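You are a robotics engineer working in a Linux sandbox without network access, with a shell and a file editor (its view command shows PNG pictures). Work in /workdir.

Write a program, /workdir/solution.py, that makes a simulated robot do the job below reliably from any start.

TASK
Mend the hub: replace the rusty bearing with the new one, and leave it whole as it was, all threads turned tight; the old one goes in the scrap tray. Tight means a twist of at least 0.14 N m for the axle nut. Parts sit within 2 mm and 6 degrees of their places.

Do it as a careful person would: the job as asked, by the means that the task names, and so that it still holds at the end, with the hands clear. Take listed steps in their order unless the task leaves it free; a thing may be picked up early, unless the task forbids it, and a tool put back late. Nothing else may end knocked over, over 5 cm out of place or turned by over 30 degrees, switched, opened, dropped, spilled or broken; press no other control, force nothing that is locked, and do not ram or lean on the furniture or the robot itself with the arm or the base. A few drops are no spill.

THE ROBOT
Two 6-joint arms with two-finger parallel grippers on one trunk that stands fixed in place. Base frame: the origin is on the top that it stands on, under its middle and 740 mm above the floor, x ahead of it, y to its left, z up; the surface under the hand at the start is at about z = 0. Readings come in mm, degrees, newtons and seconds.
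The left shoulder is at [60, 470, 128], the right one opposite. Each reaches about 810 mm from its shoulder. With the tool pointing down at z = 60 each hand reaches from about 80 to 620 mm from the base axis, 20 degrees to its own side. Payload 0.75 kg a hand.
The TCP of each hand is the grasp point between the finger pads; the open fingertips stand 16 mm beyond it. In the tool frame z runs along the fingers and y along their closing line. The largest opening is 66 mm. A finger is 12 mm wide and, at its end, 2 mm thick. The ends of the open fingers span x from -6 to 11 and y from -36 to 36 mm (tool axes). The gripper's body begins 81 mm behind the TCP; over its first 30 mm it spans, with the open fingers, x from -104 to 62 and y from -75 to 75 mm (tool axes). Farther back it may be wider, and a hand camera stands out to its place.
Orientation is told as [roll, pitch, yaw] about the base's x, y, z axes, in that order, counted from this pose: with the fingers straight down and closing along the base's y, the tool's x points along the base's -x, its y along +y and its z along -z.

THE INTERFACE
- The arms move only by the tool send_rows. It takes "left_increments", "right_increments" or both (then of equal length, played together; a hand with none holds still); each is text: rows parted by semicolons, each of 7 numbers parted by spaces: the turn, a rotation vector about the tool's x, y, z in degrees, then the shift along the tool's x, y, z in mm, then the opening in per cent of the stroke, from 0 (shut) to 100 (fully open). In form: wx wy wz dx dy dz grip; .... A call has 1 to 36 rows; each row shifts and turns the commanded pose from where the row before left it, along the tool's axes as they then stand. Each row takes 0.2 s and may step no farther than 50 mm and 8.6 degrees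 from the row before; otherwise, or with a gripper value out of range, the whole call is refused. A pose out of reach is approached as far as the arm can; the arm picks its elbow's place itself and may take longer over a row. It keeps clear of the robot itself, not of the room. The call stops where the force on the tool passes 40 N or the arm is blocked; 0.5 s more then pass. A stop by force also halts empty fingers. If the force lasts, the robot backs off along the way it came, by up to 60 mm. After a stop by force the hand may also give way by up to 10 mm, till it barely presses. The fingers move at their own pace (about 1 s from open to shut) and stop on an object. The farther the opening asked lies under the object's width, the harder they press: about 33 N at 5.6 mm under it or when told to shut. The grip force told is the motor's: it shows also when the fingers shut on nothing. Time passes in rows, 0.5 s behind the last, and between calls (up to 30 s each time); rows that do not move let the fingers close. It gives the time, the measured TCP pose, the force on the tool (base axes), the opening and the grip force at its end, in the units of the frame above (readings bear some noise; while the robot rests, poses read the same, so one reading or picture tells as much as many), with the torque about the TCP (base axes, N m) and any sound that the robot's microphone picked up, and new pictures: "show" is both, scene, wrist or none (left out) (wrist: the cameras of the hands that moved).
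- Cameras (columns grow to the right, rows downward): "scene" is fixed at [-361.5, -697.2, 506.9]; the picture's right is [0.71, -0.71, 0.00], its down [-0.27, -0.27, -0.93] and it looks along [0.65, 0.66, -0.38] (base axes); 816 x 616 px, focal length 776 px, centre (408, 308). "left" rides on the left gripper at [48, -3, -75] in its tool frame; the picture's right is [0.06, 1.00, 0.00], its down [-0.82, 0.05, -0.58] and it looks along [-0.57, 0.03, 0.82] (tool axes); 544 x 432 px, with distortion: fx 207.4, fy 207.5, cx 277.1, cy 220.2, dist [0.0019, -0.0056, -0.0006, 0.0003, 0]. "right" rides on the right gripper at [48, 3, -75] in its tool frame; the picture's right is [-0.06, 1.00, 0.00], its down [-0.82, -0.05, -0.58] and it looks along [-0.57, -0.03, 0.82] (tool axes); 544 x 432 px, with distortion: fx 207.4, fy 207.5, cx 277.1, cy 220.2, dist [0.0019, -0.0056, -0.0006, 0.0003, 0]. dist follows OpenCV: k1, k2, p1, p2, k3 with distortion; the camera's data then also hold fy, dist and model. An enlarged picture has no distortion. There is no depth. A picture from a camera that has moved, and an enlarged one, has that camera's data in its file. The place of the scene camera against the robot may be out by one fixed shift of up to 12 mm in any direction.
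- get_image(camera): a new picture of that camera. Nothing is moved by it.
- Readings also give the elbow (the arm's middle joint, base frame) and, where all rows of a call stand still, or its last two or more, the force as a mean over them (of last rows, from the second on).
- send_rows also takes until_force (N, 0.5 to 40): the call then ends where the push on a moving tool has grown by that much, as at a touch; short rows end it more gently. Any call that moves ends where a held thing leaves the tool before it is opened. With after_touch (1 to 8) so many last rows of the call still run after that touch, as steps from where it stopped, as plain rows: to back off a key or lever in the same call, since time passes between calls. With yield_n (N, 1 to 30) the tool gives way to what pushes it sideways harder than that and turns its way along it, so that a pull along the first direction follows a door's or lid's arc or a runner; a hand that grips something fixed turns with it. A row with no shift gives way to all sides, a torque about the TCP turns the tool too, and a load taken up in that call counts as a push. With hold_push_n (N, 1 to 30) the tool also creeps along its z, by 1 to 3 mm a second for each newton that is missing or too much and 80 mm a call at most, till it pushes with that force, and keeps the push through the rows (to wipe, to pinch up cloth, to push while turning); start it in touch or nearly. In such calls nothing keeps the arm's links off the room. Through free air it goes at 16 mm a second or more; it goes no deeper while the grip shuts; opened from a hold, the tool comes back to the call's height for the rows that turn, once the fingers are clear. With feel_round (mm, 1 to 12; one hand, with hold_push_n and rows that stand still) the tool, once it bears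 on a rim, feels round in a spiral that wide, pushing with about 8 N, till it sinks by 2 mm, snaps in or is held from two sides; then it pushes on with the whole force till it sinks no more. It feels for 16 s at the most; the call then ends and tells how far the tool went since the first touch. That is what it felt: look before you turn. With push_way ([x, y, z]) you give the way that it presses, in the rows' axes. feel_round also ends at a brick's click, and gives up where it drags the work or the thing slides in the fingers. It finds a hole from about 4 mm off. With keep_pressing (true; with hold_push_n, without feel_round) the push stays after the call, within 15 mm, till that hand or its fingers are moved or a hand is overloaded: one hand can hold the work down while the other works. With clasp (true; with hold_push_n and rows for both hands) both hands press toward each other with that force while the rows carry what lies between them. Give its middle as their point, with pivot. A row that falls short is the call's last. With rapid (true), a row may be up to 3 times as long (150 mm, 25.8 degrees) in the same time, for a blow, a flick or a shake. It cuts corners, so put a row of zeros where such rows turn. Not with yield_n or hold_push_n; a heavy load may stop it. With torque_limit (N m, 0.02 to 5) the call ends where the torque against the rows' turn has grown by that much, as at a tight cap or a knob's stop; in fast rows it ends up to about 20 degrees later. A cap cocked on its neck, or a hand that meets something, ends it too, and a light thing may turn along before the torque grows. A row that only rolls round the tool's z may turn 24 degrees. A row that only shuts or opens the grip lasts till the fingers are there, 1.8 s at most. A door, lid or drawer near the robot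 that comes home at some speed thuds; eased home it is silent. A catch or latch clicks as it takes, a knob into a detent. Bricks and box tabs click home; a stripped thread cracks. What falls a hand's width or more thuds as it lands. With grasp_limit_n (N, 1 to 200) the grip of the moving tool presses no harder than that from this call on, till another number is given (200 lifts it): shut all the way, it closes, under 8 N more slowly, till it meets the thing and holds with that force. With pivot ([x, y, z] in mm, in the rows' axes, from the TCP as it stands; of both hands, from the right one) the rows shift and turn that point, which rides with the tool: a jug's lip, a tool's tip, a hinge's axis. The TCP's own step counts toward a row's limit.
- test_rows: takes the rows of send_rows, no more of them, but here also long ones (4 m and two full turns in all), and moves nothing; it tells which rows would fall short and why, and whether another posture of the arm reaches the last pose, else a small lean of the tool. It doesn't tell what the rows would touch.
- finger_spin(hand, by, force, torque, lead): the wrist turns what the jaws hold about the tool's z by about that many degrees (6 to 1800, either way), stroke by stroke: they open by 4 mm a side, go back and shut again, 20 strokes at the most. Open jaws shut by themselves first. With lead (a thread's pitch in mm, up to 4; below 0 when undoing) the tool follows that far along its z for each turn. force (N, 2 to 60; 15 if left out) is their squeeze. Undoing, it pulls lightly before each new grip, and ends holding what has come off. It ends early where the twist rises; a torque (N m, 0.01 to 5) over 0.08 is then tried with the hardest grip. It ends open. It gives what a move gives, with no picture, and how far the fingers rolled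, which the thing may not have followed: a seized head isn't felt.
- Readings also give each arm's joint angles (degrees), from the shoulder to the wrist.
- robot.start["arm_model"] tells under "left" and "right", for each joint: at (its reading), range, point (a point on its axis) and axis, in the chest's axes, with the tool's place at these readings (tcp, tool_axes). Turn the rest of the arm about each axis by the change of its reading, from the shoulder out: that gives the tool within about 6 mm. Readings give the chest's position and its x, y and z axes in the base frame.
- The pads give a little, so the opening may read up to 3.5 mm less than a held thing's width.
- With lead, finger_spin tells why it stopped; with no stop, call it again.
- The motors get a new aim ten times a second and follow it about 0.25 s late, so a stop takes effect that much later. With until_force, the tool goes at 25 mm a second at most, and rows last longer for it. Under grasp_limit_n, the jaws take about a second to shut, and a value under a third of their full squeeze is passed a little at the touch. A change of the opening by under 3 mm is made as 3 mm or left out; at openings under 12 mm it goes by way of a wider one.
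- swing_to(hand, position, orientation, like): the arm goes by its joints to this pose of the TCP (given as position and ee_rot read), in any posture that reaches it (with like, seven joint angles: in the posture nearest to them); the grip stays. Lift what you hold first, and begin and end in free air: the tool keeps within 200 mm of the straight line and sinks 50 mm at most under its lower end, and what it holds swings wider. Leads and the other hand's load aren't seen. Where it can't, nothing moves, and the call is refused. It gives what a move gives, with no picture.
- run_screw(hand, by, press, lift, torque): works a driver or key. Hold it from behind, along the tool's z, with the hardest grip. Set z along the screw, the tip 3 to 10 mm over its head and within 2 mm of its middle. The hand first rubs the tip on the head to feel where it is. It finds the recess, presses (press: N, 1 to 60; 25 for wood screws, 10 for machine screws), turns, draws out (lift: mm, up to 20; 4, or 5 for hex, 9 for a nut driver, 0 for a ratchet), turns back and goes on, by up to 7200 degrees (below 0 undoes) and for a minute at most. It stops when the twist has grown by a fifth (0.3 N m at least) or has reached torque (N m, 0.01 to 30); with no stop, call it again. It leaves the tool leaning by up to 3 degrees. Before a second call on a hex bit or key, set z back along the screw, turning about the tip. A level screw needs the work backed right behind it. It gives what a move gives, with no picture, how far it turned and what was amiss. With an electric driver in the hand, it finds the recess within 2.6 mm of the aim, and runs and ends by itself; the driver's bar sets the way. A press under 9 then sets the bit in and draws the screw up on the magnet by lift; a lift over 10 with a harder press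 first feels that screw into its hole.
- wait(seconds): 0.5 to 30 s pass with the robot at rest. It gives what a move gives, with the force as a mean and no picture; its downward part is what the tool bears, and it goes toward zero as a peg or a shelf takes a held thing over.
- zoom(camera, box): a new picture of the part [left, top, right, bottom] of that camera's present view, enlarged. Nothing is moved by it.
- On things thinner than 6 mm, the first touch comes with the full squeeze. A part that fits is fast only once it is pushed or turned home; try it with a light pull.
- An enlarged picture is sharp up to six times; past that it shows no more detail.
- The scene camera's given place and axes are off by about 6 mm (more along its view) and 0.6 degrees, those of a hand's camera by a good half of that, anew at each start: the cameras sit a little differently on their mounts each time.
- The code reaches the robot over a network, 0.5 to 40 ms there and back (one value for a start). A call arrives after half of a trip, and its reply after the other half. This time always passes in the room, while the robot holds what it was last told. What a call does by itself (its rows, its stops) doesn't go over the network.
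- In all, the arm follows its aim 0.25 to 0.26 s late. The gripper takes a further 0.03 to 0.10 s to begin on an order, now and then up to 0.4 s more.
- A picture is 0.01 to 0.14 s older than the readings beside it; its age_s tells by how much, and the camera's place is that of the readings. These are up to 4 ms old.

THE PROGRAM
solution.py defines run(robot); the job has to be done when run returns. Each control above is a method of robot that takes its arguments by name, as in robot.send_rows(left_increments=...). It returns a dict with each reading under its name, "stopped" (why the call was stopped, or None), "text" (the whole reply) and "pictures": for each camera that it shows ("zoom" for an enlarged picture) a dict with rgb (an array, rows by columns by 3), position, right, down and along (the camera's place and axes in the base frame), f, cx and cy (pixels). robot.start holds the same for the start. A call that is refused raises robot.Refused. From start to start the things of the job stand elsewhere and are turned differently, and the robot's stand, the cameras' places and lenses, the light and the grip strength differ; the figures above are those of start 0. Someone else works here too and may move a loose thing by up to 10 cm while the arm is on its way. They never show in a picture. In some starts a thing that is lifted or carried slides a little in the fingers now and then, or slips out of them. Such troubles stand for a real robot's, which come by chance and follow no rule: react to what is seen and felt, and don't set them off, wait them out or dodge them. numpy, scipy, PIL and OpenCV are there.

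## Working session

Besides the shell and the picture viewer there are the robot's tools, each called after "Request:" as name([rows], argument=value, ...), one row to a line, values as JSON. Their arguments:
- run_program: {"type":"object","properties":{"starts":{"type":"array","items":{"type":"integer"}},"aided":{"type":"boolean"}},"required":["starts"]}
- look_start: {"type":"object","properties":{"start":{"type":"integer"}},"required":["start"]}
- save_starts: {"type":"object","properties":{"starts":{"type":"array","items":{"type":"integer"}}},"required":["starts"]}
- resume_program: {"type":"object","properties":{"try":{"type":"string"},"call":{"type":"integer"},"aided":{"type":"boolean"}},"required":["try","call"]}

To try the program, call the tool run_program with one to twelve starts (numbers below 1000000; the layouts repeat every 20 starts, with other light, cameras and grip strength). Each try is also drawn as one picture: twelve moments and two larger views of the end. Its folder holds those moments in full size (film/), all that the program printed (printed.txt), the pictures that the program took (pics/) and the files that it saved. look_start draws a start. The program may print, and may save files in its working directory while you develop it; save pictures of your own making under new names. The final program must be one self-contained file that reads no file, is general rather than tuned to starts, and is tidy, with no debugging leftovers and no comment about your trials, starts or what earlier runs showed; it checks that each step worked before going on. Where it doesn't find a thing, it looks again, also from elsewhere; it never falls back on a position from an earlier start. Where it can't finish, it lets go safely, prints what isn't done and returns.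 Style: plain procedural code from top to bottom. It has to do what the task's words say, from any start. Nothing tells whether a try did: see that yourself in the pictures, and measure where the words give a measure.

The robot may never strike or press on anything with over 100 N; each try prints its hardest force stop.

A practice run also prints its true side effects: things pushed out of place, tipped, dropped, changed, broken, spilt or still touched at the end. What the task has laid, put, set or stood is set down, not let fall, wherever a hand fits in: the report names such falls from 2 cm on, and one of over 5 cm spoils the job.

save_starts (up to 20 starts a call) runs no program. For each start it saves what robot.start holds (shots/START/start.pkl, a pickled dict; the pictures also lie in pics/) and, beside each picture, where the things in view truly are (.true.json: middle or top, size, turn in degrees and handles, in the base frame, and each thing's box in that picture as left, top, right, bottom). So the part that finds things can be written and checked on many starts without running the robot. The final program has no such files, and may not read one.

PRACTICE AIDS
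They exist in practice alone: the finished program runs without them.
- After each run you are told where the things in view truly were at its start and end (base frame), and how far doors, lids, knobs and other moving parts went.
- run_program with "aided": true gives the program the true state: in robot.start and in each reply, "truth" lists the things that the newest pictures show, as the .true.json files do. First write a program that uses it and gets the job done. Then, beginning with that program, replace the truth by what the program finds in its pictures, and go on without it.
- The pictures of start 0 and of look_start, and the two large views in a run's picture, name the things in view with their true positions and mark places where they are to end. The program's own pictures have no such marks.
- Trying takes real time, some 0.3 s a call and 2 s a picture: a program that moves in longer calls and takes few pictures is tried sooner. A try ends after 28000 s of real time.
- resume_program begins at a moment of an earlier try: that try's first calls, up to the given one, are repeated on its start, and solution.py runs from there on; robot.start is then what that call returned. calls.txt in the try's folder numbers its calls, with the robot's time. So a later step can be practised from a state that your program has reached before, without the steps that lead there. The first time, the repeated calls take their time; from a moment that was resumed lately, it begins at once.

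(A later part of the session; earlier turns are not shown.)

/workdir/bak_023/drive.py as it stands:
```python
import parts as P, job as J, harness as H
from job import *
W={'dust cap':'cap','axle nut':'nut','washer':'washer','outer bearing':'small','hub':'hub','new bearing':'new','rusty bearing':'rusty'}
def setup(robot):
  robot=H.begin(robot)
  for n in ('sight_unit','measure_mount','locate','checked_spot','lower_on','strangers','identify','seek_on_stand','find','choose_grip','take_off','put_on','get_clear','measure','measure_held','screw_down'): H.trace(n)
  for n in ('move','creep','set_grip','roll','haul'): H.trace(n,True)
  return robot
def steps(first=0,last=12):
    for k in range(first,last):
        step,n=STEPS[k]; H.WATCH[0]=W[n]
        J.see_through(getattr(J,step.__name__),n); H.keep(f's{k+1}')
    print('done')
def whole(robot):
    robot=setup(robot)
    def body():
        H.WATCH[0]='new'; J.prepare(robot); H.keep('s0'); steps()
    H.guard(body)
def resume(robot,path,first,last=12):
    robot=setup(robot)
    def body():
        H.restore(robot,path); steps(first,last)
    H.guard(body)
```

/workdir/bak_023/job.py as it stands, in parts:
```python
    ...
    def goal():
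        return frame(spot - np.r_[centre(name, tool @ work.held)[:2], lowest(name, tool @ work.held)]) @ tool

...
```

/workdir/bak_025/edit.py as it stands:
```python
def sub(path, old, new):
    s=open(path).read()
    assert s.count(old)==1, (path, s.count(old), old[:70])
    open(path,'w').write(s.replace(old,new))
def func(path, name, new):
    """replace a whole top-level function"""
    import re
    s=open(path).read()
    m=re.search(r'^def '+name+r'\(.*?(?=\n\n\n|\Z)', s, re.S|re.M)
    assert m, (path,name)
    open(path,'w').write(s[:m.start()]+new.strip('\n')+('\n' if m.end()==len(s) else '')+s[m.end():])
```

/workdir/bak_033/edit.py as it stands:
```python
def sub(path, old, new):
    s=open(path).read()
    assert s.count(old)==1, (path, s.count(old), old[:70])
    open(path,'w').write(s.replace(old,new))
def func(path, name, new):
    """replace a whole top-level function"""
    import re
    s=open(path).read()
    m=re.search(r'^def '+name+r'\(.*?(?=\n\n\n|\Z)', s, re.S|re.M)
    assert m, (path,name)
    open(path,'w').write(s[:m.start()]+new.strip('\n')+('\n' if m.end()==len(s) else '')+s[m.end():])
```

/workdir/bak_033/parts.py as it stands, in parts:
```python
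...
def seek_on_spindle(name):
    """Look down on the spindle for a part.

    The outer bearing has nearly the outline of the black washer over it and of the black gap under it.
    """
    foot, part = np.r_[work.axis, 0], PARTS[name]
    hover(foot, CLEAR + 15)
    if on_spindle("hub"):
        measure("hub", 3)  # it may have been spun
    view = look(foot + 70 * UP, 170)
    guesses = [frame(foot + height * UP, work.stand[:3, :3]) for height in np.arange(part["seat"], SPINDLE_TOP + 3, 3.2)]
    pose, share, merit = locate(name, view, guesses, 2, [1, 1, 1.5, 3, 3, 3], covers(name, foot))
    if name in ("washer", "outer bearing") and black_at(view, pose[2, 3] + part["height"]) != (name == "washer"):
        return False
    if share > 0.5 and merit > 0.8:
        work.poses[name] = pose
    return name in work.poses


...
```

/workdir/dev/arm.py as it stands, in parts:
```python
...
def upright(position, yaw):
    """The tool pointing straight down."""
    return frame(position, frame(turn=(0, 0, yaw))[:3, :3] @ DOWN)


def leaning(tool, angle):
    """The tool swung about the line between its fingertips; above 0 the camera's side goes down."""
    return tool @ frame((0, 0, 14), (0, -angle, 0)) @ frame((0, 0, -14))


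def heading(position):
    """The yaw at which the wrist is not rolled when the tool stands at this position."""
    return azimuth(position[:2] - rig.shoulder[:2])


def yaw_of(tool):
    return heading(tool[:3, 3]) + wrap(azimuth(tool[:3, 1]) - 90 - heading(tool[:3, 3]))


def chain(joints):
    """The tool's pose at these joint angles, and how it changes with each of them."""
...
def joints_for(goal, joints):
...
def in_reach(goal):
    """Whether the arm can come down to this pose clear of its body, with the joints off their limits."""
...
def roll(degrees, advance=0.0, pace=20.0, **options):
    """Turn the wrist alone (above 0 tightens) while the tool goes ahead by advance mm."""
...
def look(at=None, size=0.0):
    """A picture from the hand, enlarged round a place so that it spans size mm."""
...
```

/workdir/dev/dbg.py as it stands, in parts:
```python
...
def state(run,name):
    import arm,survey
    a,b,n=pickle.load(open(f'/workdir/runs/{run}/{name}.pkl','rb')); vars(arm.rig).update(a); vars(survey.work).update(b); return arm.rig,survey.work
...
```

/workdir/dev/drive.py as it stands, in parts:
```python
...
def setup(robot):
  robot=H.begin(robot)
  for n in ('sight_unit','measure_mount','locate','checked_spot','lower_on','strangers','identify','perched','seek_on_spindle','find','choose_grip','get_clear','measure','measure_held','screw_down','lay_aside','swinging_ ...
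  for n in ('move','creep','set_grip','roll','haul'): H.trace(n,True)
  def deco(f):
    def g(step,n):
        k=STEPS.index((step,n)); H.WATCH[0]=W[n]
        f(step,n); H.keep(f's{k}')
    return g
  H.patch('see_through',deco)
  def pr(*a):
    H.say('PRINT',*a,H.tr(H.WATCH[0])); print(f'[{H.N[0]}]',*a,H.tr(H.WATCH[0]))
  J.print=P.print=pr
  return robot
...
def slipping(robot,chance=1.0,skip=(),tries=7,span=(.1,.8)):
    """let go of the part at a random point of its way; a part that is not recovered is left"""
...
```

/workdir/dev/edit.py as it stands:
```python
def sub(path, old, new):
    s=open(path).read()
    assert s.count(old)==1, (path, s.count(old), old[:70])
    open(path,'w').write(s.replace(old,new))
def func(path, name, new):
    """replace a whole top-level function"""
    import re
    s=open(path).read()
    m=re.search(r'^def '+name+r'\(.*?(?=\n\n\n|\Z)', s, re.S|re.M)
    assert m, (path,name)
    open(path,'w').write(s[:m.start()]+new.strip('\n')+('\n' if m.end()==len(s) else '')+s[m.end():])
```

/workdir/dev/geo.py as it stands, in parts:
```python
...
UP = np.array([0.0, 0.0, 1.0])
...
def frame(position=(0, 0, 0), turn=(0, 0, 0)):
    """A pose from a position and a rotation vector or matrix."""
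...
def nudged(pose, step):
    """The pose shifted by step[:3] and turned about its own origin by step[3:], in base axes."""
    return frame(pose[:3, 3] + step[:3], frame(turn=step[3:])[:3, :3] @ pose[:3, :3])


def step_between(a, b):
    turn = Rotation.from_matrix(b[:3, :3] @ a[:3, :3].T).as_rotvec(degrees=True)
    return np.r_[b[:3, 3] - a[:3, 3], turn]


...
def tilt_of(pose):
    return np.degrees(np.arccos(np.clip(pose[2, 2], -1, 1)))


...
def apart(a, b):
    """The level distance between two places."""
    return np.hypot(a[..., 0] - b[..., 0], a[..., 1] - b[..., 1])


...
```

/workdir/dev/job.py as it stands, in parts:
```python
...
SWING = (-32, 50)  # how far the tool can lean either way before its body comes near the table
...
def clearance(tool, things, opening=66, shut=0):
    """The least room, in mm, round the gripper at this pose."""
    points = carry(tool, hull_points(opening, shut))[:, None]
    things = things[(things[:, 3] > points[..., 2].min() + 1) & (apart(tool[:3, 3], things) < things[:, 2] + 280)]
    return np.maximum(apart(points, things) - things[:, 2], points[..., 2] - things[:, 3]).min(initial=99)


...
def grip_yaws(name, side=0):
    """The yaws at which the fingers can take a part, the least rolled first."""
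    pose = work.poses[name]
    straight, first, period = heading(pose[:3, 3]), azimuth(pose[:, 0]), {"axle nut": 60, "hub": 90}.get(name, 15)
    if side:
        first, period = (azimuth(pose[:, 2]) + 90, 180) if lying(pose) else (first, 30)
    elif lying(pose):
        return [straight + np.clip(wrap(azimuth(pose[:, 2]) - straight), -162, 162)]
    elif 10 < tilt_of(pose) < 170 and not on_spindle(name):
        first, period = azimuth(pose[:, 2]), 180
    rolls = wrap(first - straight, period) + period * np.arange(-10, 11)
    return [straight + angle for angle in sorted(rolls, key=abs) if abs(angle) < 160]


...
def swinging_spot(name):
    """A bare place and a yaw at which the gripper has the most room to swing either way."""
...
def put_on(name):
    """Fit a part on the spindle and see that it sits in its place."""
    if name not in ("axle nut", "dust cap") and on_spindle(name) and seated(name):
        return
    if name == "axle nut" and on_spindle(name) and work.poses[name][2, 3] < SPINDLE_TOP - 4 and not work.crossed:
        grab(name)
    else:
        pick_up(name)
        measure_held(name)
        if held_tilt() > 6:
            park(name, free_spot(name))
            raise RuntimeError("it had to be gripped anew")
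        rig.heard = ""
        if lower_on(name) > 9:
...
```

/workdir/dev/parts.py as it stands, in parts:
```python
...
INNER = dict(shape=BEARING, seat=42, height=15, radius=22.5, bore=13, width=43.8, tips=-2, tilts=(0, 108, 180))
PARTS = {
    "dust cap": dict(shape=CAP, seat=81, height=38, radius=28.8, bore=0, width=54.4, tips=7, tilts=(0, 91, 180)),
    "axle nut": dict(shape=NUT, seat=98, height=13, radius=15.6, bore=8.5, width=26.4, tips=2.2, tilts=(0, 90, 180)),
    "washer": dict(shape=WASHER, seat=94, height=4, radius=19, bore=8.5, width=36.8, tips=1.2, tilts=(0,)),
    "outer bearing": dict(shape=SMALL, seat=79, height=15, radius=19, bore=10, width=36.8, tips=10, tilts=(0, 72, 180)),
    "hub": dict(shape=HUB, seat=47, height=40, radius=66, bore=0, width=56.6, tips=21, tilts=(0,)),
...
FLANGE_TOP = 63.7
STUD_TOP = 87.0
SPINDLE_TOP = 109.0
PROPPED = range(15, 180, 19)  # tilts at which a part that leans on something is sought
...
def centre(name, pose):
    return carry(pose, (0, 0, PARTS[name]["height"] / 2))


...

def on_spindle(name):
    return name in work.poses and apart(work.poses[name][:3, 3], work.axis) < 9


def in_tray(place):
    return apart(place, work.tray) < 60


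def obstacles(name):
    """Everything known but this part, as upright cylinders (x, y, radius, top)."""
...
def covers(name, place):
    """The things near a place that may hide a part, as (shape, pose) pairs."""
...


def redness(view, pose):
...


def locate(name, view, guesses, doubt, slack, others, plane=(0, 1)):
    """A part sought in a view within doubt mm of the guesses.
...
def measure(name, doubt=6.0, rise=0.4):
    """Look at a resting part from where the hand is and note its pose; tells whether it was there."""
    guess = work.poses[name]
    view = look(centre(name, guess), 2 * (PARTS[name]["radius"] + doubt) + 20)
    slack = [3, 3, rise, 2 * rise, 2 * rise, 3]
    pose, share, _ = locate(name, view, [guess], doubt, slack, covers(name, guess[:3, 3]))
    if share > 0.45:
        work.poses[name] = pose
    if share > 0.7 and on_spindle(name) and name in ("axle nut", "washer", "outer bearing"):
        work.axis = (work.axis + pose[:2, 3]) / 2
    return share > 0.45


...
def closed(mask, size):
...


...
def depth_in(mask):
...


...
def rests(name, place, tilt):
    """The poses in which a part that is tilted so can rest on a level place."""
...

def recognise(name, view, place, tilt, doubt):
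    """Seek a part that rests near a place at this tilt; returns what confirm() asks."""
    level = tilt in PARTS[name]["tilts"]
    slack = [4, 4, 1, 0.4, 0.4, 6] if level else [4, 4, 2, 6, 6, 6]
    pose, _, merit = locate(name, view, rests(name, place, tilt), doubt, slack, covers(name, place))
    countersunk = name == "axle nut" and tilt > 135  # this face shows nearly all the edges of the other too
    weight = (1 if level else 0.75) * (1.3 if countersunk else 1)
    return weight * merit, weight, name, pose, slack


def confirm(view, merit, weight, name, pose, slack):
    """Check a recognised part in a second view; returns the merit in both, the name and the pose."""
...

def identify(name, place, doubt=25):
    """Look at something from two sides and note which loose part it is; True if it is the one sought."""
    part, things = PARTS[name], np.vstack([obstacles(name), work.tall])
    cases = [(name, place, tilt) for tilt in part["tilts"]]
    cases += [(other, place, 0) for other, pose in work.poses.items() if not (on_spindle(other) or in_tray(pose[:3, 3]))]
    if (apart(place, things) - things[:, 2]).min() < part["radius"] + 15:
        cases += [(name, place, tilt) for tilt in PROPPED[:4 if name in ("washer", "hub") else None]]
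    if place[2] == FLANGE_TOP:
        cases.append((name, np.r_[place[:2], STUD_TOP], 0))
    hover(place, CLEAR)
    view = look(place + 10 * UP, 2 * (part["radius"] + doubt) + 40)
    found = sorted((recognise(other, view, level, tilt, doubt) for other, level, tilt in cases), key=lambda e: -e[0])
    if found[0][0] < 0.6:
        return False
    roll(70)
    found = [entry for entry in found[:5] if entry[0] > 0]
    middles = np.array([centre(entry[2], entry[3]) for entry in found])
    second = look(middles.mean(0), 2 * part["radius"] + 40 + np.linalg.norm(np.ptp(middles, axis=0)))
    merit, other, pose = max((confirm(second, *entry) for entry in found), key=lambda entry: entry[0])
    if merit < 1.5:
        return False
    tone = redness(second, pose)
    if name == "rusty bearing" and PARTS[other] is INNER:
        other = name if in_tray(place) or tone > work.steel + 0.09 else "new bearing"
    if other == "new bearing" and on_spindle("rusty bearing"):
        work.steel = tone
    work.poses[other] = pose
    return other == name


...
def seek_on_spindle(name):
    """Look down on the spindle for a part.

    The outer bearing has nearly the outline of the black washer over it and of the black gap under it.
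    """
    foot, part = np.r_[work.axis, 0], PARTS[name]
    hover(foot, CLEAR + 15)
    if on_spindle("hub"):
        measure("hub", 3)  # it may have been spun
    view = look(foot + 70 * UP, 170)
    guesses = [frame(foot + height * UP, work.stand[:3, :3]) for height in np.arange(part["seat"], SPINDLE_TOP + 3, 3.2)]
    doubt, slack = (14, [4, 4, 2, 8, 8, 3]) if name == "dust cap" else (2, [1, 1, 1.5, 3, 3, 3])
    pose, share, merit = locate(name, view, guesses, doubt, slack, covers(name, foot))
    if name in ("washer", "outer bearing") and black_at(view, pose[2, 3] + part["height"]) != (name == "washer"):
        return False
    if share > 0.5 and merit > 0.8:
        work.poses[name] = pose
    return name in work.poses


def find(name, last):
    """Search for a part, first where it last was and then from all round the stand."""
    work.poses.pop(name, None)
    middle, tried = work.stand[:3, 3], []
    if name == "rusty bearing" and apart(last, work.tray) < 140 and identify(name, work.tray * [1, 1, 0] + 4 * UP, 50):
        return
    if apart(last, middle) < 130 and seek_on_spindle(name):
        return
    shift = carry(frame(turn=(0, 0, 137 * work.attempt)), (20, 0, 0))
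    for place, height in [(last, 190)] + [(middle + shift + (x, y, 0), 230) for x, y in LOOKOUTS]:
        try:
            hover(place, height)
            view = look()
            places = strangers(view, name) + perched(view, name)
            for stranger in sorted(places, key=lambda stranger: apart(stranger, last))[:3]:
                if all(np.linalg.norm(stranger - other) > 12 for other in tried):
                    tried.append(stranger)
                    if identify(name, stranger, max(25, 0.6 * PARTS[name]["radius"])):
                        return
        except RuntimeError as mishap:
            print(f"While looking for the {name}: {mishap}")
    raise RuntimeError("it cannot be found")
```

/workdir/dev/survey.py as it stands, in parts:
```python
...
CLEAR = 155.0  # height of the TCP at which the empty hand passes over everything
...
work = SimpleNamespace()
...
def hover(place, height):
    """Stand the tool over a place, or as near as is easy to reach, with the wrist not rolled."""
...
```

View /workdir/dev/a.png

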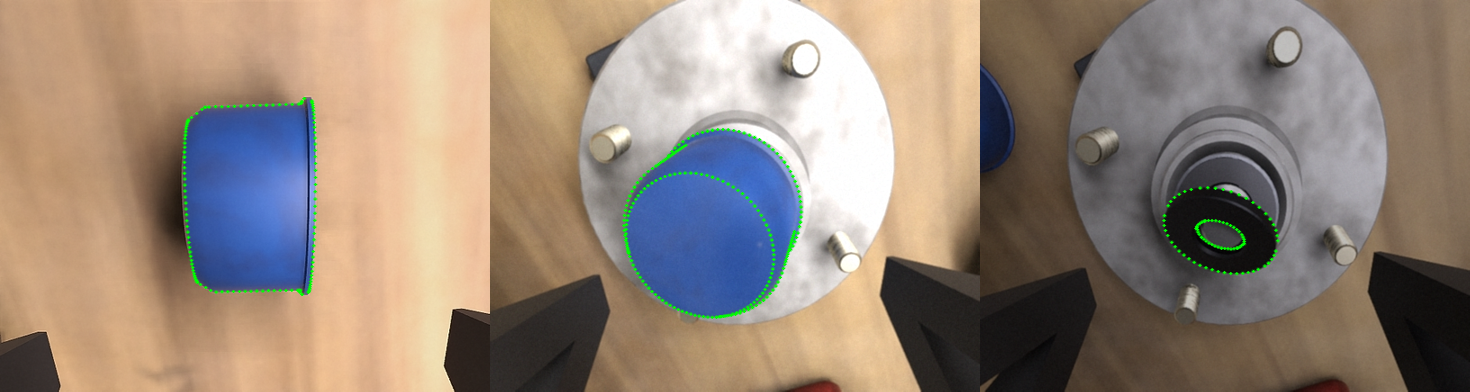

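```bash
cd /workdir/dev; python - <<'E'
from edit import *
func('parts.py','on_spindle','''
def on_spindle(name):
    return name in work.poses and apart(centre(name, work.poses[name]), work.axis) < 20
''')
sub('parts.py','''    if share > 0.7 and on_spindle(name) and name in ("axle nut", "washer", "outer bearing"):''',
'''    if share > 0.7 and on_spindle(name) and tilt_of(pose) < 5 and name in ("axle nut", "washer", "outer bearing"):''')
func('parts.py','recognise','''
def recognise(view, doubt, name, guesses, level):
    """Seek a part round some guessed poses, in which it rests level or else leans; returns what confirm() takes."""
    slack, others = [4, 4, 1, 0.4, 0.4, 6] if level else [4, 4, 2, 6, 6, 6], covers(name, guesses[0][:3, 3])
    pose = locate(name, view, guesses, doubt, slack, others)[0]
    pose, _, merit = locate(name, view, [nudged(pose, np.r_[np.zeros(5), yaw]) for yaw in (-4, 0, 4)], 4, slack, others)
    countersunk = name == "axle nut" and tilt_of(pose) > 135  # this face shows nearly all the edges of the other too
    weight = (1 if level else 0.75) * (1.3 if countersunk else 1)
    return weight * merit, weight, name, pose, slack
''')
func('parts.py','identify','''
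def identify(name, place, cases, doubt):
    """Look at something from two sides and note which of the cases it is; True if it is the part sought."""
    hover(place, CLEAR + 15 * (place[2] > FLANGE_TOP))
    view = look(place + 10 * UP, 2 * (PARTS[name]["radius"] + doubt) + 40)
    found = sorted((recognise(view, doubt, *case) for case in cases), key=lambda entry: -entry[0])[:5]
    found = [entry for entry in found if entry[0] > 0.6]
    if not found:
        return False
    roll(70)
    middles = np.array([centre(other, pose) for _, _, other, pose, _ in found])
    view = look(middles.mean(0), 2 * PARTS[name]["radius"] + 40 + np.linalg.norm(np.ptp(middles, axis=0)))
    merit, other, pose = max((confirm(view, *entry) for entry in found), key=lambda entry: entry[0])
    if merit < max(4.2 - 0.35 * work.attempt, 2.8):
        return False
    tone = redness(view, pose)
    if name == "rusty bearing" and PARTS[other] is INNER:
        other = name if in_tray(place) or tone > work.steel + 0.09 else "new bearing"
    if other == "new bearing" and on_spindle("rusty bearing"):
        work.steel = tone
    work.poses[other] = pose
    return other == name


def seek_at(name, place, doubt):
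    """Look for a part at a level place, where it may lie any way up or lean, and where another may stand instead."""
    part, things = PARTS[name], np.vstack([obstacles(name), work.tall])
    cases = [(name, rests(name, place, tilt), True) for tilt in part["tilts"]]
    cases += [(other, rests(other, place, 0), True)
              for other, pose in work.poses.items() if not (on_spindle(other) or in_tray(pose[:3, 3]))]
    if (apart(place, things) - things[:, 2]).min() < part["radius"] + 15:
        cases += [(name, rests(name, place, tilt), False) for tilt in PROPPED[:4 if name in ("washer", "hub") else None]]
    if place[2] == FLANGE_TOP:
        cases.append((name, rests(name, np.r_[place[:2], STUD_TOP], 0), False))
    return identify(name, place, cases, doubt)


def seek_cocked(name):
    """Look for a part that hangs askew on the spindle's end."""
    cases = [(name, [frame((*work.axis, height), (0, 0, yaw)) @ frame(turn=(tilt, 0, 0))
                     @ frame((0, 0, -PARTS[name]["height"] / 2))
                     for height in (100, 107, 114) for yaw in range(0, 360, 30)], False) for tilt in (14, 32)]
    return identify(name, np.r_[work.axis, 95], cases, 12)
''')
sub('parts.py','''    doubt, slack = (14, [4, 4, 2, 8, 8, 3]) if name == "dust cap" else (2, [1, 1, 1.5, 3, 3, 3])
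    pose, share, merit = locate(name, view, guesses, doubt, slack, covers(name, foot))
''','''    pose, share, merit = locate(name, view, guesses, 2, [1, 1, 1.5, 3, 3, 3], covers(name, foot))
''')
sub('parts.py','and identify(name, work.tray * [1, 1, 0] + 4 * UP, 50):','and seek_at(name, work.tray * [1, 1, 0] + 4 * UP, 50):')
sub('parts.py','''    if apart(last, middle) < 130 and seek_on_spindle(name):
''','''    if apart(last, middle) < 130 and (seek_on_spindle(name) or seek_cocked(name)):
''')
sub('parts.py','if identify(name, stranger, max(','if seek_at(name, stranger, max(')
sub('job.py','elif 10 < tilt_of(pose) < 170 and not on_spindle(name):','elif 10 < tilt_of(pose) < 170 and not (on_spindle(name) and period > 15):')
sub('job.py','''    if name == "axle nut" and on_spindle(name) and work.poses[name][2, 3] < SPINDLE_TOP - 4 and not work.crossed:
''','''    pose = work.poses[name]
    if name == "axle nut" and on_spindle(name) and pose[2, 3] < SPINDLE_TOP - 4 and tilt_of(pose) < 8 and not work.crossed:
''')
E
cat > v32.py <<'E'
from dbg import *
from job import *
import job, glob, os
def reach(goal):
    straight = heading(goal[:3, 3])
    joints = joints_for(goal, np.array([straight, 0, 60, 0, 80, straight - yaw_of(goal)]))
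    free = (joints > rig.limits[0] + 8) & (joints < rig.limits[1] - 8)
    return not(np.abs(step_between(chain(joints)[0], goal)).max() > 1 or not free.all() or joints[4] < 20)
job.in_reach=reach
for d in sorted(glob.glob('/workdir/runs/0[23][049]_start[23]*')):
    run=os.path.basename(d)
    if not os.path.exists(d+'/s6.pkl') or run[:3] not in('029','030','034'): continue
    state(run,'s6'); out=[]
    for name in ('new bearing','outer bearing'):
        try:
            spot,yaw=swinging_spot(name); things=np.vstack([obstacles(name), work.tall])
            out.append(f"{spot[:2]} {min(clearance(leaning(upright(spot + 30 * UP, yaw), l),things) for l in (0,*SWING)):.0f}")
        except RuntimeError: out.append('none')
    print(run,*out)
E
python v32.py
```

```text
029_start246 [288. -38.] 6 [288. -38.] 6
029_start303 [ 309. -143.] 9 [ 246. -437.] 19
029_start304 [ 309. -353.] 28 [ 309. -353.] 28
029_start307 [ 246. -437.] 28 [ 246. -437.] 28
029_start308 none [ 267. -353.] 17
029_start309 [ 141. -332.] 9 [ 141. -332.] 9
029_start311 [ 225. -374.] 19 [ 225. -374.] 19
029_start312 none [ 288. -395.] 11
029_start314 none none
029_start317 none none
029_start318 [288. -80.] 10 [288. -80.] 10
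030_start305 [ 204. -395.] 11 [ 204. -395.] 11
030_start321 [ 267. -311.] 21 [ 246. -311.] 25
030_start322 [288. -80.] 8 [288. -80.] 8
030_start330 [ 225. -374.] 32 [ 225. -374.] 28
030_start333 [ 267. -353.] 25 [ 267. -353.] 25
030_start336 [ 246. -374.] 28 [ 204. -353.] 28
034_start362 [ 225. -395.] 11 [ 225. -395.] 11
034_start365 [ 204. -395.] 11 [ 204. -395.] 11
034_start373 [ 246. -353.] 39 [ 267. -332.] 27
034_start376 [ 246. -374.] 28 [ 267. -353.] 27
034_start381 [ 246. -332.] 21 [ 246. -311.] 25
034_start384 [ 309. -332.] 21 [ 309. -332.] 21
```

```bash
cd /workdir/dev; python - <<'E'
from edit import *
func('job.py','swinging_spot','''
def swinging_spot(name):
    """A bare place, well in from the table's edge, and a yaw at which the gripper has room to swing either way."""
    things, found = np.vstack([obstacles(name), work.tall]), []
    places = CELLS[::6, ::6][depth_in(closed(work.bare, 3))[::6, ::6] > 45]
    for spot in places[(apart(places[:, None], things) > things[:, 2] + 45).all(1) & (places[:, 0] > 30)]:
        for yaw in heading(spot) + np.arange(-120, 121, 30):
            tools = [leaning(upright(spot + 30 * UP, yaw), lean) for lean in (0, *SWING)]
            room = min(clearance(tool, things) for tool in tools)
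            if room > -1:
                found.append((min(room, 40) - abs(yaw - heading(spot)) / 40 - 10 * (spot[0] < 80), spot, yaw, tools))
    for _, spot, yaw, tools in sorted(found, key=lambda entry: -entry[0]):
        if all(in_reach(tool) for tool in tools):
            return spot, yaw
    raise RuntimeError("there is no room to stand it up")
''')
E
time python v32.py
```

```text
029_start246 [ 306. -284.] 7 [ 306. -284.] 7
029_start303 [ 270. -446.] 12 [ 216. -410.] 15
029_start304 [ 216. -356.] 31 [ 288. -356.] 28
029_start307 [ 252. -446.] 28 [ 252. -446.] 28
029_start308 [ 306. -140.] 2 [ 270. -338.] 19
029_start309 [ 144. -320.] 12 [ 144. -320.] 12
029_start311 [ 198. -356.] 15 [ 198. -356.] 15
029_start312 [ 288. -446.] 12 [ 216. -410.] 15
029_start314 [ 126. -320.] 8 [ 126. -320.] 8
029_start317 [ 234. -392.] 11 [ 234. -392.] 11
029_start318 [288. -86.] 12 [288. -86.] 12
030_start305 [ 234. -392.] 21 [ 234. -392.] 21
030_start321 [ 252. -338.] 22 [ 252. -320.] 25
030_start322 [ 216. -410.] 13 [ 216. -410.] 13
030_start330 [ 216. -374.] 27 [ 216. -374.] 27
030_start333 [ 306. -356.] 31 [ 306. -356.] 27
030_start336 [ 288. -338.] 31 [ 216. -356.] 28
034_start362 [ 144. -320.] 14 [ 234. -392.] 12
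034_start365 [ 216. -392.] 19 [ 216. -392.] 19
034_start373 [ 252. -356.] 44 [ 270. -338.] 27
034_start376 [ 306. -374.] 28 [ 306. -374.] 28
034_start381 [ 252. -338.] 22 [ 252. -320.] 25
034_start384 [ 324. -338.] 24 [ 324. -338.] 24
real	2m51.913s
user	2m37.613s
sys	0m14.249s
```

```bash
cd /workdir; cat > solution.py <<'E'
import sys
sys.path.insert(0,'/workdir/dev')
import drive
def run(robot):
    drive.slipping(robot,0.55,('hub',))
E
cd dev; sed -i "s/'strangers','identify'/'strangers','seek_at','seek_cocked'/; s/,'recognise','confirm'/,'confirm'/" drive.py; python -c "import job"; cp -r /workdir/dev /workdir/bak_035
```

```text
(no output)
```

Request:
run_program(starts=[370,373,375,383,386,387,388,391,392,399], aided=true)

```text
start 370: the program ran to its end; ended at 1313 s after 1164 calls; force stops 0; side effects: none; picture: runs/035_start370/film.png
truly, at the start (base frame, mm): new bearing middle [186.0, -289.0, 8.0], turned -83.0 degrees; trailer hub middle [175.0, -100.0, 67.0], turned -90.0 degrees; dust cap middle [175.0, -100.0, 100.0], turned -90.0 degrees; scrap tray top [205.0, 130.0, 4.0], turned -90.0 degrees; fuse holder middle [270.0, 645.0, 10.0], turned -90.0 degrees; leaflet middle [515.0, -175.0, 133.0], turned -70.0 degrees; pushrod middle [280.0, -640.0, 42.0], turned -90.0 degrees
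truly, at the end (base frame, mm): trailer hub middle [174.0, -99.0, 67.0], turned -90.0 degrees; dust cap middle [174.0, -99.0, 100.0], turned -3.0 degrees; rusty bearing middle [206.0, 114.0, 12.0], turned -88.0 degrees; scrap tray top [205.0, 130.0, 4.0], turned -90.0 degrees; scrap tray middle [205.0, 130.0, 14.0], turned -90.0 degrees; fuse holder middle [270.0, 645.0, 10.0], turned -90.0 degrees; leaflet middle [515.0, -175.0, 133.0], turned -70.0 degrees
[71] INJECTED at r=22 /dust  183 -100 102 t13 y-91
[618] INJECTED at r=44 /small 245 -336 38 t0 y169
[672] it lay awkwardly and has to  /small 220 -346 8 t0 y73
[749] INJECTED at r=56 /thrus 198 -206 2 t0 y-62
[790] it cannot be found /thrus 198 -206 2 t0 y-62
[831] it cannot be found /thrus 198 -206 2 t0 y-62
[881] it had to be gripped anew /thrus 220 -233 2 t0 y-96
[1049] INJECTED at r=120 /dust  264 -177 19 t0 y17
[1099] it had to be gripped anew /dust  51 -167 19 t0 y-29
[1164]  /dust  174 -99 100 t0 y-3

start 373: the program ran to its end; ended at 1494 s after 1247 calls; force stops 0; side effects: outer bearing on the floor; picture: runs/035_start373/film.png
truly, at the start (base frame, mm): new bearing middle [204.0, -242.0, 8.0], turned 25.0 degrees; trailer hub middle [175.0, -100.0, 67.0], turned -90.0 degrees; dust cap middle [175.0, -100.0, 100.0], turned -90.0 degrees; scrap tray top [205.0, 130.0, 4.0], turned -90.0 degrees; fuse holder middle [270.0, 645.0, 10.0], turned -90.0 degrees; pushrod middle [280.0, -640.0, 42.0], turned -90.0 degrees; leaflet middle [428.0, -9.0, 133.0], turned -81.0 degrees; pushrod middle [280.0, -680.0, 42.0], turned -90.0 degrees
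truly, at the end (base frame, mm): trailer hub middle [174.0, -99.0, 67.0], turned -90.0 degrees; thrust washer middle [204.0, -322.0, 2.0], turned 75.0 degrees; axle nut middle [268.0, -287.0, 7.0], turned 162.0 degrees; dust cap middle [89.0, -268.0, 19.0], turned -101.0 degrees; leaflet middle [448.0, -4.0, 133.0], turned -83.0 degrees; scrap tray middle [206.0, 141.0, 14.0], turned -91.0 degrees; fuse holder middle [270.0, 645.0, 10.0], turned -90.0 degrees
[71] INJECTED at r=102 /dust  81 -340 19 t0 y-164
[211] INJECTED at r=35 /axle  190 -216 7 t0 y-178
[259] it lay awkwardly and has to  /axle  265 -345 7 t1 y61
[329] INJECTED at r=55 /thrus 181 -131 79 t56 y-108
[347] the fingers cannot get at it /thrus 181 -131 79 t56 y-108
[403] it lay awkwardly and has to  /thrus 303 -362 2 t0 y99
[479] INJECTED at r=72 /small 132 -229 8 t0 y-122
[499] the fingers cannot get at it /small 132 -229 8 t0 y-122
[683] INJECTED at r=81 /rusty 183 -60 27 t144 y93
[764] INJECTED at r=45 /new b 188 -157 18 t0 y49
[804] INJECTED at r=80 /new b 194 -151 18 t0 y47
[852] it lay awkwardly and has to  /new b 304 -365 8 t0 y77
[1003] INJECTED at r=50 /small 30 150 -722 t76 y116
[1041] it cannot be found /small -75 -96 -722 t73 y-25
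[1080] it cannot be found /small -75 -96 -722 t73 y-25
[1120] it cannot be found /small -75 -96 -722 t73 y-25
[1156] it cannot be found /small -75 -96 -722 t73 y-25
[1199] it cannot be found /small -75 -96 -722 t73 y-25
[1242] it is not where it was /small -75 -96 -722 t73 y-25
LOST outer bearing

start 375: the program ran to its end; ended at 1032 s after 962 calls; force stops 0; side effects: none; picture: runs/035_start375/film.png
truly, at the start (base frame, mm): new bearing middle [226.0, -296.0, 8.0], turned -104.0 degrees; trailer hub middle [175.0, -150.0, 67.0], turned -90.0 degrees; dust cap middle [175.0, -150.0, 100.0], turned -90.0 degrees; scrap tray top [205.0, 80.0, 4.0], turned -90.0 degrees; fuse holder middle [270.0, 595.0, 10.0], turned -90.0 degrees; pushrod middle [280.0, -690.0, 42.0], turned -90.0 degrees; pushrod middle [280.0, -730.0, 42.0], turned -90.0 degrees; pushrod middle [280.0, -770.0, 42.0], turned -90.0 degrees; pushrod holder middle [280.0, -790.0, 16.0], turned -90.0 degrees; pushrod middle [280.0, -810.0, 42.0], turned -90.0 degrees
truly, at the end (base frame, mm): new bearing middle [209.0, -371.0, 21.0], turned 24.0 degrees; trailer hub middle [24.0, -153.0, 20.0], turned -84.0 degrees; small bearing middle [149.0, -291.0, 8.0], turned 107.0 degrees; thrust washer middle [86.0, -256.0, 2.0], turned 38.0 degrees; axle nut middle [311.0, -103.0, 7.0], turned -95.0 degrees; dust cap middle [295.0, -230.0, 19.0], turned 166.0 degrees; rusty bearing middle [205.0, 60.0, 12.0], turned -97.0 degrees; scrap tray top [205.0, 80.0, 4.0], turned -90.0 degrees; fuse holder middle [270.0, 595.0, 10.0], turned -90.0 degrees
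[72] INJECTED at r=119 /dust  257 -212 19 t0 y172
[257] INJECTED at r=16 /thrus 175 -150 96 t1 y-85
[328] it slipped out of the finger /small 175 -150 87 t0 y-102
[366] it slipped out of the finger /small 175 -150 87 t2 y156
[392] it slipped out of the finger /small 175 -150 87 t0 y147
[570] INJECTED at r=117 /rusty 190 -37 8 t0 y-87
[609] it slipped out of the finger /rusty 190 -39 8 t0 y-97
[690] INJECTED at r=36 /new b 221 -233 13 t161 y160
[740] it lay awkwardly and has to  /new b 213 -368 8 t180 y-42
[782] it lay awkwardly and has to  /new b 197 -351 8 t180 y81
[822] it lay awkwardly and has to  /new b 205 -373 21 t108 y-150
[874] it lay awkwardly and has to  /new b 193 -341 8 t180 y-144
[917] it lay awkwardly and has to  /new b 212 -368 20 t111 y14
[958] it lay awkwardly and has to  /new b 209 -371 21 t108 y24
LOST new bearing

start 383: the program ran to its end; ended at 932 s after 914 calls; force stops 0; side effects: none; picture: runs/035_start383/film.png
truly, at the start (base frame, mm): new bearing middle [62.0, -310.0, 8.0], turned 178.0 degrees; trailer hub middle [175.0, -200.0, 67.0], turned -90.0 degrees; dust cap middle [175.0, -200.0, 100.0], turned -90.0 degrees; scrap tray top [205.0, 30.0, 4.0], turned -90.0 degrees; fuse holder middle [270.0, 545.0, 10.0], turned -90.0 degrees; leaflet middle [510.0, -119.0, 133.0], turned -89.0 degrees
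truly, at the end (base frame, mm): 
[70] INJECTED at r=63 /dust  262 -191 19 t0 y-11
[208] INJECTED at r=17 /axle  180 -198 111 t31 y-92
[637] INJECTED at r=58 /small 227 -453 8 t180 y114
[691] it lay awkwardly and has to  /small 258 -470 8 t0 y-157
[772] INJECTED at r=82 /thrus 306 -257 4 t179 y-112
[793] the fingers did not get hold /thrus 306 -257 4 t179 y-112
[818] the fingers did not get hold /thrus 306 -257 4 t179 y-112
[840] the fingers did not get hold /thrus 306 -257 4 t179 y-112
[864] the fingers did not get hold /thrus 306 -257 4 t179 y-112
[888] the fingers did not get hold /thrus 306 -257 4 t179 y-112
[910] the fingers did not get hold /thrus 306 -257 4 t179 y-112
LOST washer

start 386: the program ran to its end; ended at 1621 s after 1430 calls; force stops 0; side effects: none; picture: runs/035_start386/film.png
truly, at the start (base frame, mm): new bearing middle [69.0, -329.0, 8.0], turned 136.0 degrees; trailer hub middle [175.0, -100.0, 67.0], turned -90.0 degrees; dust cap middle [175.0, -100.0, 100.0], turned -90.0 degrees; fuse holder middle [270.0, 645.0, 10.0], turned -90.0 degrees; leaflet middle [540.0, -258.0, 133.0], turned -69.0 degrees; pushrod middle [280.0, -640.0, 42.0], turned -90.0 degrees; pushrod middle [280.0, -680.0, 42.0], turned -90.0 degrees; rocker arm middle [166.0, -670.0, 8.0], turned -90.0 degrees; pushrod middle [280.0, -720.0, 42.0], turned -90.0 degrees
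truly, at the end (base frame, mm): trailer hub middle [175.0, -99.0, 67.0], turned -91.0 degrees; dust cap middle [175.0, -99.0, 100.0], turned -56.0 degrees; rusty bearing middle [207.0, 112.0, 12.0], turned -89.0 degrees; scrap tray top [205.0, 132.0, 4.0], turned -90.0 degrees; scrap tray middle [205.0, 132.0, 14.0], turned -90.0 degrees; fuse holder middle [270.0, 645.0, 10.0], turned -90.0 degrees; leaflet middle [540.0, -258.0, 133.0], turned -69.0 degrees
[178] INJECTED at r=58 /axle  191 -252 14 t90 y-14
[229] it lay awkwardly and has to  /axle  229 -406 7 t180 y109
[246] it is not where it was /axle  194 -462 7 t180 y111
[296] it lay awkwardly and has to  /axle  235 -405 14 t90 y19
[339] it lay awkwardly and has to  /axle  226 -405 7 t0 y-11
[408] INJECTED at r=16 /thrus 164 -141 74 t33 y-87
[457] it lay awkwardly and has to  /thrus 228 -415 18 t32 y125
[535] INJECTED at r=63 /small 174 -151 70 t0 y-108
[587] it lay awkwardly and has to  /small 226 -410 8 t0 y6
[804] INJECTED at r=56 /new b 184 -298 18 t31 y-13
[849] it did not touch down /new b 209 -355 11 t5 y67
[886] INJECTED at r=113 /new b 256 -203 8 t0 y65
[905] it is not where it was /new b 256 -203 8 t0 y65
[1055] INJECTED at r=61 /small 165 -194 8 t0 y23
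[1102] it had to be gripped anew /small 57 -178 8 t0 y-12
[1127] it slipped out of the finger /small 65 -182 8 t0 y-14
[1206] INJECTED at r=120 /thrus 128 -224 2 t0 y34
[1366] it is not where it was /dust  306 -180 19 t0 y-33
[1430]  /dust  175 -99 100 t0 y-56

start 387: the program ran to its end; ended at 1142 s after 1076 calls; force stops 0; side effects: none; picture: runs/035_start387/film.png
truly, at the start (base frame, mm): new bearing middle [67.0, -114.0, 8.0], turned -28.0 degrees; trailer hub middle [175.0, -200.0, 67.0], turned -90.0 degrees; dust cap middle [175.0, -200.0, 100.0], turned -90.0 degrees; scrap tray top [205.0, 30.0, 4.0], turned -90.0 degrees; fuse holder middle [270.0, 545.0, 10.0], turned -90.0 degrees; leaflet middle [527.0, -296.0, 133.0], turned -100.0 degrees
truly, at the end (base frame, mm): trailer hub middle [175.0, -199.0, 67.0], turned -94.0 degrees; small bearing middle [175.0, -200.0, 87.0], turned -36.0 degrees; thrust washer middle [319.0, -193.0, 2.0], turned 178.0 degrees; axle nut middle [256.0, -317.0, 7.0], turned 158.0 degrees; dust cap middle [39.0, -225.0, 19.0], turned 22.0 degrees; rusty bearing middle [207.0, 9.0, 12.0], turned -109.0 degrees; scrap tray top [205.0, 30.0, 4.0], turned -90.0 degrees; scrap tray middle [205.0, 30.0, 14.0], turned -90.0 degrees; fuse holder middle [270.0, 545.0, 10.0], turned -90.0 degrees; leaflet middle [527.0, -296.0, 133.0], turned -100.0 degrees
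[182] INJECTED at r=21 /axle  175 -200 114 t0 y-110
[334] it slipped out of the finger /trail 176 -200 67 t0 y-91
[466] INJECTED at r=116 /rusty 190 -101 8 t0 y-90
[547] INJECTED at r=59 /new b 58 -153 8 t180 y89
[591] it lay awkwardly and has to  /new b 251 -426 8 t180 y140
[635] it lay awkwardly and has to  /new b 250 -421 8 t180 y180
[674] it lay awkwardly and has to  /new b 248 -448 21 t108 y-173
[719] it lay awkwardly and has to  /new b 254 -458 8 t0 y173
[928] INJECTED at r=80 /thrus 247 -132 2 t0 y166
[955] the fingers did not get hold /thrus 247 -132 2 t0 y166
[977] it is not where it was /thrus 319 -193 2 t0 y178
[1001] the fingers did not get hold /thrus 319 -193 2 t0 y178
[1024] the fingers did not get hold /thrus 319 -193 2 t0 y178
[1049] the fingers did not get hold /thrus 319 -193 2 t0 y178
[1072] the fingers did not get hold /thrus 319 -193 2 t0 y178
LOST washer

start 388: the program ran to its end; ended at 1584 s after 1344 calls; force stops 0; side effects: none; picture: runs/035_start388/film.png
truly, at the start (base frame, mm): new bearing middle [65.0, -155.0, 8.0], turned 58.0 degrees; trailer hub middle [175.0, -100.0, 67.0], turned -90.0 degrees; dust cap middle [175.0, -100.0, 100.0], turned -90.0 degrees; scrap tray top [205.0, 130.0, 4.0], turned -90.0 degrees; leaflet middle [459.0, -88.0, 133.0], turned -73.0 degrees; scrap tray middle [205.0, 130.0, 14.0], turned -90.0 degrees; pushrod middle [280.0, -640.0, 42.0], turned -90.0 degrees; pushrod middle [280.0, -680.0, 42.0], turned -90.0 degrees; pushrod middle [280.0, -720.0, 42.0], turned -90.0 degrees
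truly, at the end (base frame, mm): trailer hub middle [175.0, -99.0, 67.0], turned -89.0 degrees; dust cap middle [175.0, -99.0, 100.0], turned -59.0 degrees; rusty bearing middle [206.0, 113.0, 12.0], turned -89.0 degrees; scrap tray top [205.0, 130.0, 4.0], turned -90.0 degrees; leaflet middle [459.0, -88.0, 133.0], turned -73.0 degrees; scrap tray middle [205.0, 130.0, 14.0], turned -90.0 degrees; fuse holder middle [270.0, 645.0, 10.0], turned -90.0 degrees
[171] INJECTED at r=83 /axle  248 -176 7 t180 y-114
[231] it lay awkwardly and has to  /axle  233 -373 7 t180 y87
[280] it lay awkwardly and has to  /axle  226 -369 14 t90 y-151
[313] it slipped out of the finger /axle  246 -398 7 t0 y-87
[390] INJECTED at r=84 /thrus 114 -119 64 t0 y-61
[414] the fingers did not get hold /thrus 114 -119 64 t0 y-61
[437] the fingers did not get hold /thrus 114 -119 64 t0 y-61
[463] the fingers did not get hold /thrus 114 -119 64 t0 y-61
[488] the fingers did not get hold /thrus 114 -119 64 t0 y-61
[513] the fingers did not get hold /thrus 114 -119 64 t0 y-61
[607] INJECTED at r=25 /small 174 -100 94 t8 y-87
[636] it slipped out of the finger /small 175 -100 87 t0 y-97
[861] INJECTED at r=99 /new b 95 -144 8 t0 y-85
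[946] it is not where it was /trail 154 -249 20 t0 y-120
[1038] INJECTED at r=55 /small 222 -173 14 t26 y-44
[1085] it had to be gripped anew /small 133 -231 8 t0 y149
[1344]  /dust  175 -99 100 t0 y-59

start 391: the program ran to its end; ended at 768 s after 623 calls; force stops 0; side effects: none; picture: runs/035_start391/film.png
truly, at the start (base frame, mm): new bearing middle [278.0, -122.0, 8.0], turned -124.0 degrees; trailer hub middle [175.0, -100.0, 67.0], turned -90.0 degrees; dust cap middle [175.0, -100.0, 100.0], turned -90.0 degrees; scrap tray top [205.0, 130.0, 4.0], turned -90.0 degrees; leaflet middle [470.0, -38.0, 133.0], turned -99.0 degrees; scrap tray middle [205.0, 130.0, 14.0], turned -90.0 degrees
truly, at the end (base frame, mm): new bearing middle [278.0, -122.0, 8.0], turned -124.0 degrees; trailer hub middle [175.0, -100.0, 67.0], turned -90.0 degrees; small bearing middle [175.0, -100.0, 87.0], turned -90.0 degrees; thrust washer middle [159.0, -154.0, 64.0], turned -54.0 degrees; dust cap middle [215.0, -237.0, 19.0], turned 127.0 degrees; scrap tray top [205.0, 130.0, 4.0], turned -90.0 degrees; scrap tray middle [205.0, 130.0, 14.0], turned -90.0 degrees; leaflet middle [470.0, -38.0, 133.0], turned -99.0 degrees; fuse holder middle [270.0, 645.0, 10.0], turned -90.0 degrees
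[180] INJECTED at r=36 /axle  205 -517 14 t90 y99
[219] it cannot be found /axle  205 -517 14 t90 y99
[257] it cannot be found /axle  205 -517 14 t90 y99
[297] it cannot be found /axle  205 -517 14 t90 y99
[337] it cannot be found /axle  205 -517 14 t90 y99
[383] it cannot be found /axle  205 -517 14 t90 y99
[423] it cannot be found /axle  205 -517 14 t90 y99
LOST axle nut
[460] INJECTED at r=64 /thrus 159 -154 64 t0 y-54
[484] the fingers did not get hold /thrus 159 -154 64 t0 y-54
[512] the fingers did not get hold /thrus 159 -154 64 t0 y-54
[543] the fingers did not get hold /thrus 159 -154 64 t0 y-54
[570] the fingers did not get hold /thrus 159 -154 64 t0 y-54
[593] the fingers did not get hold /thrus 159 -154 64 t0 y-54
[619] the fingers did not get hold /thrus 159 -154 64 t0 y-54
LOST washer

start 392: the program ran to its end; ended at 1595 s after 1418 calls; force stops 1, the hardest at 41 N; side effects: none; picture: runs/035_start392/film.png
truly, at the start (base frame, mm): new bearing middle [-8.0, -349.0, 8.0], turned -22.0 degrees; trailer hub middle [175.0, -200.0, 67.0], turned -90.0 degrees; dust cap middle [175.0, -200.0, 100.0], turned -90.0 degrees; scrap tray top [205.0, 30.0, 4.0], turned -90.0 degrees; fuse holder middle [270.0, 545.0, 10.0], turned -90.0 degrees; leaflet middle [517.0, -338.0, 133.0], turned -78.0 degrees
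truly, at the end (base frame, mm): trailer hub middle [174.0, -200.0, 67.0], turned -88.0 degrees; dust cap middle [174.0, -200.0, 100.0], turned -12.0 degrees; rusty bearing middle [207.0, 11.0, 12.0], turned -81.0 degrees; scrap tray top [205.0, 30.0, 4.0], turned -90.0 degrees; scrap tray middle [205.0, 30.0, 14.0], turned -90.0 degrees; fuse holder middle [270.0, 545.0, 10.0], turned -90.0 degrees; leaflet middle [517.0, -338.0, 133.0], turned -78.0 degrees
[236] INJECTED at r=102 /thrus 197 -293 2 t180 y122
[260] it is not where it was /thrus 197 -293 2 t180 y122
[378] INJECTED at r=93 /small 233 -298 8 t180 y-151
[430] it lay awkwardly and has to  /small 271 -450 8 t180 y27
[487] it lay awkwardly and has to  /small 266 -425 8 t0 y-8
[723] it had to be gripped anew /new b 132 -77 8 t0 y-92
[1096] INJECTED at r=25 /dust  267 -206 19 t180 y119
[1143] it lay awkwardly and has to  /dust  268 -450 19 t180 y-144
[1186] it lay awkwardly and has to  /dust  269 -454 28 t91 y-173
[1234] it lay awkwardly and has to  /dust  273 -481 19 t0 y120
[1299] it did not snap home /dust  179 -192 102 t13 y124
[1353] it had to be gripped anew /dust  34 -206 19 t0 y66
[1418]  /dust  174 -200 100 t0 y-12

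start 399: the program ran to its end; ended at 1439 s after 1225 calls; force stops 0; side effects: none; picture: runs/035_start399/film.png
truly, at the start (base frame, mm): new bearing middle [68.0, -315.0, 8.0], turned -148.0 degrees; trailer hub middle [175.0, -100.0, 67.0], turned -90.0 degrees; dust cap middle [175.0, -100.0, 100.0], turned -90.0 degrees; fuse holder middle [270.0, 645.0, 10.0], turned -90.0 degrees; pushrod middle [280.0, -640.0, 42.0], turned -90.0 degrees; pushrod middle [280.0, -680.0, 42.0], turned -90.0 degrees; pushrod middle [280.0, -720.0, 42.0], turned -90.0 degrees; rocker arm middle [166.0, -670.0, 8.0], turned -90.0 degrees; pushrod holder middle [280.0, -740.0, 16.0], turned -90.0 degrees; leaflet middle [545.0, -14.0, 133.0], turned -103.0 degrees
truly, at the end (base frame, mm): trailer hub middle [176.0, -99.0, 67.0], turned -89.0 degrees; dust cap middle [176.0, -99.0, 100.0], turned 149.0 degrees; rusty bearing middle [202.0, 115.0, 12.0], turned -79.0 degrees; scrap tray top [205.0, 130.0, 4.0], turned -90.0 degrees; scrap tray middle [205.0, 130.0, 14.0], turned -90.0 degrees; fuse holder middle [270.0, 645.0, 10.0], turned -90.0 degrees; leaflet middle [545.0, -14.0, 133.0], turned -103.0 degrees
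[178] INJECTED at r=54 /axle  197 -131 76 t90 y-129
[228] it lay awkwardly and has to  /axle  303 -358 7 t0 y-155
[356] INJECTED at r=60 /small 227 -93 70 t0 y22
[534] INJECTED at r=76 /rusty 192 24 8 t0 y-69
[630] it had to be gripped anew /new b 226 -292 8 t0 y58
[866] INJECTED at r=93 /axle  250 -220 82 t0 y172
[892] the fingers did not get hold /axle  207 -188 7 t179 y159
[949] it lay awkwardly and has to  /axle  302 -356 7 t180 y-63
[996] it lay awkwardly and has to  /axle  310 -359 14 t90 y174
[1040] it lay awkwardly and has to  /axle  303 -352 7 t0 y-155
[1225]  /dust  176 -99 100 t0 y149
```

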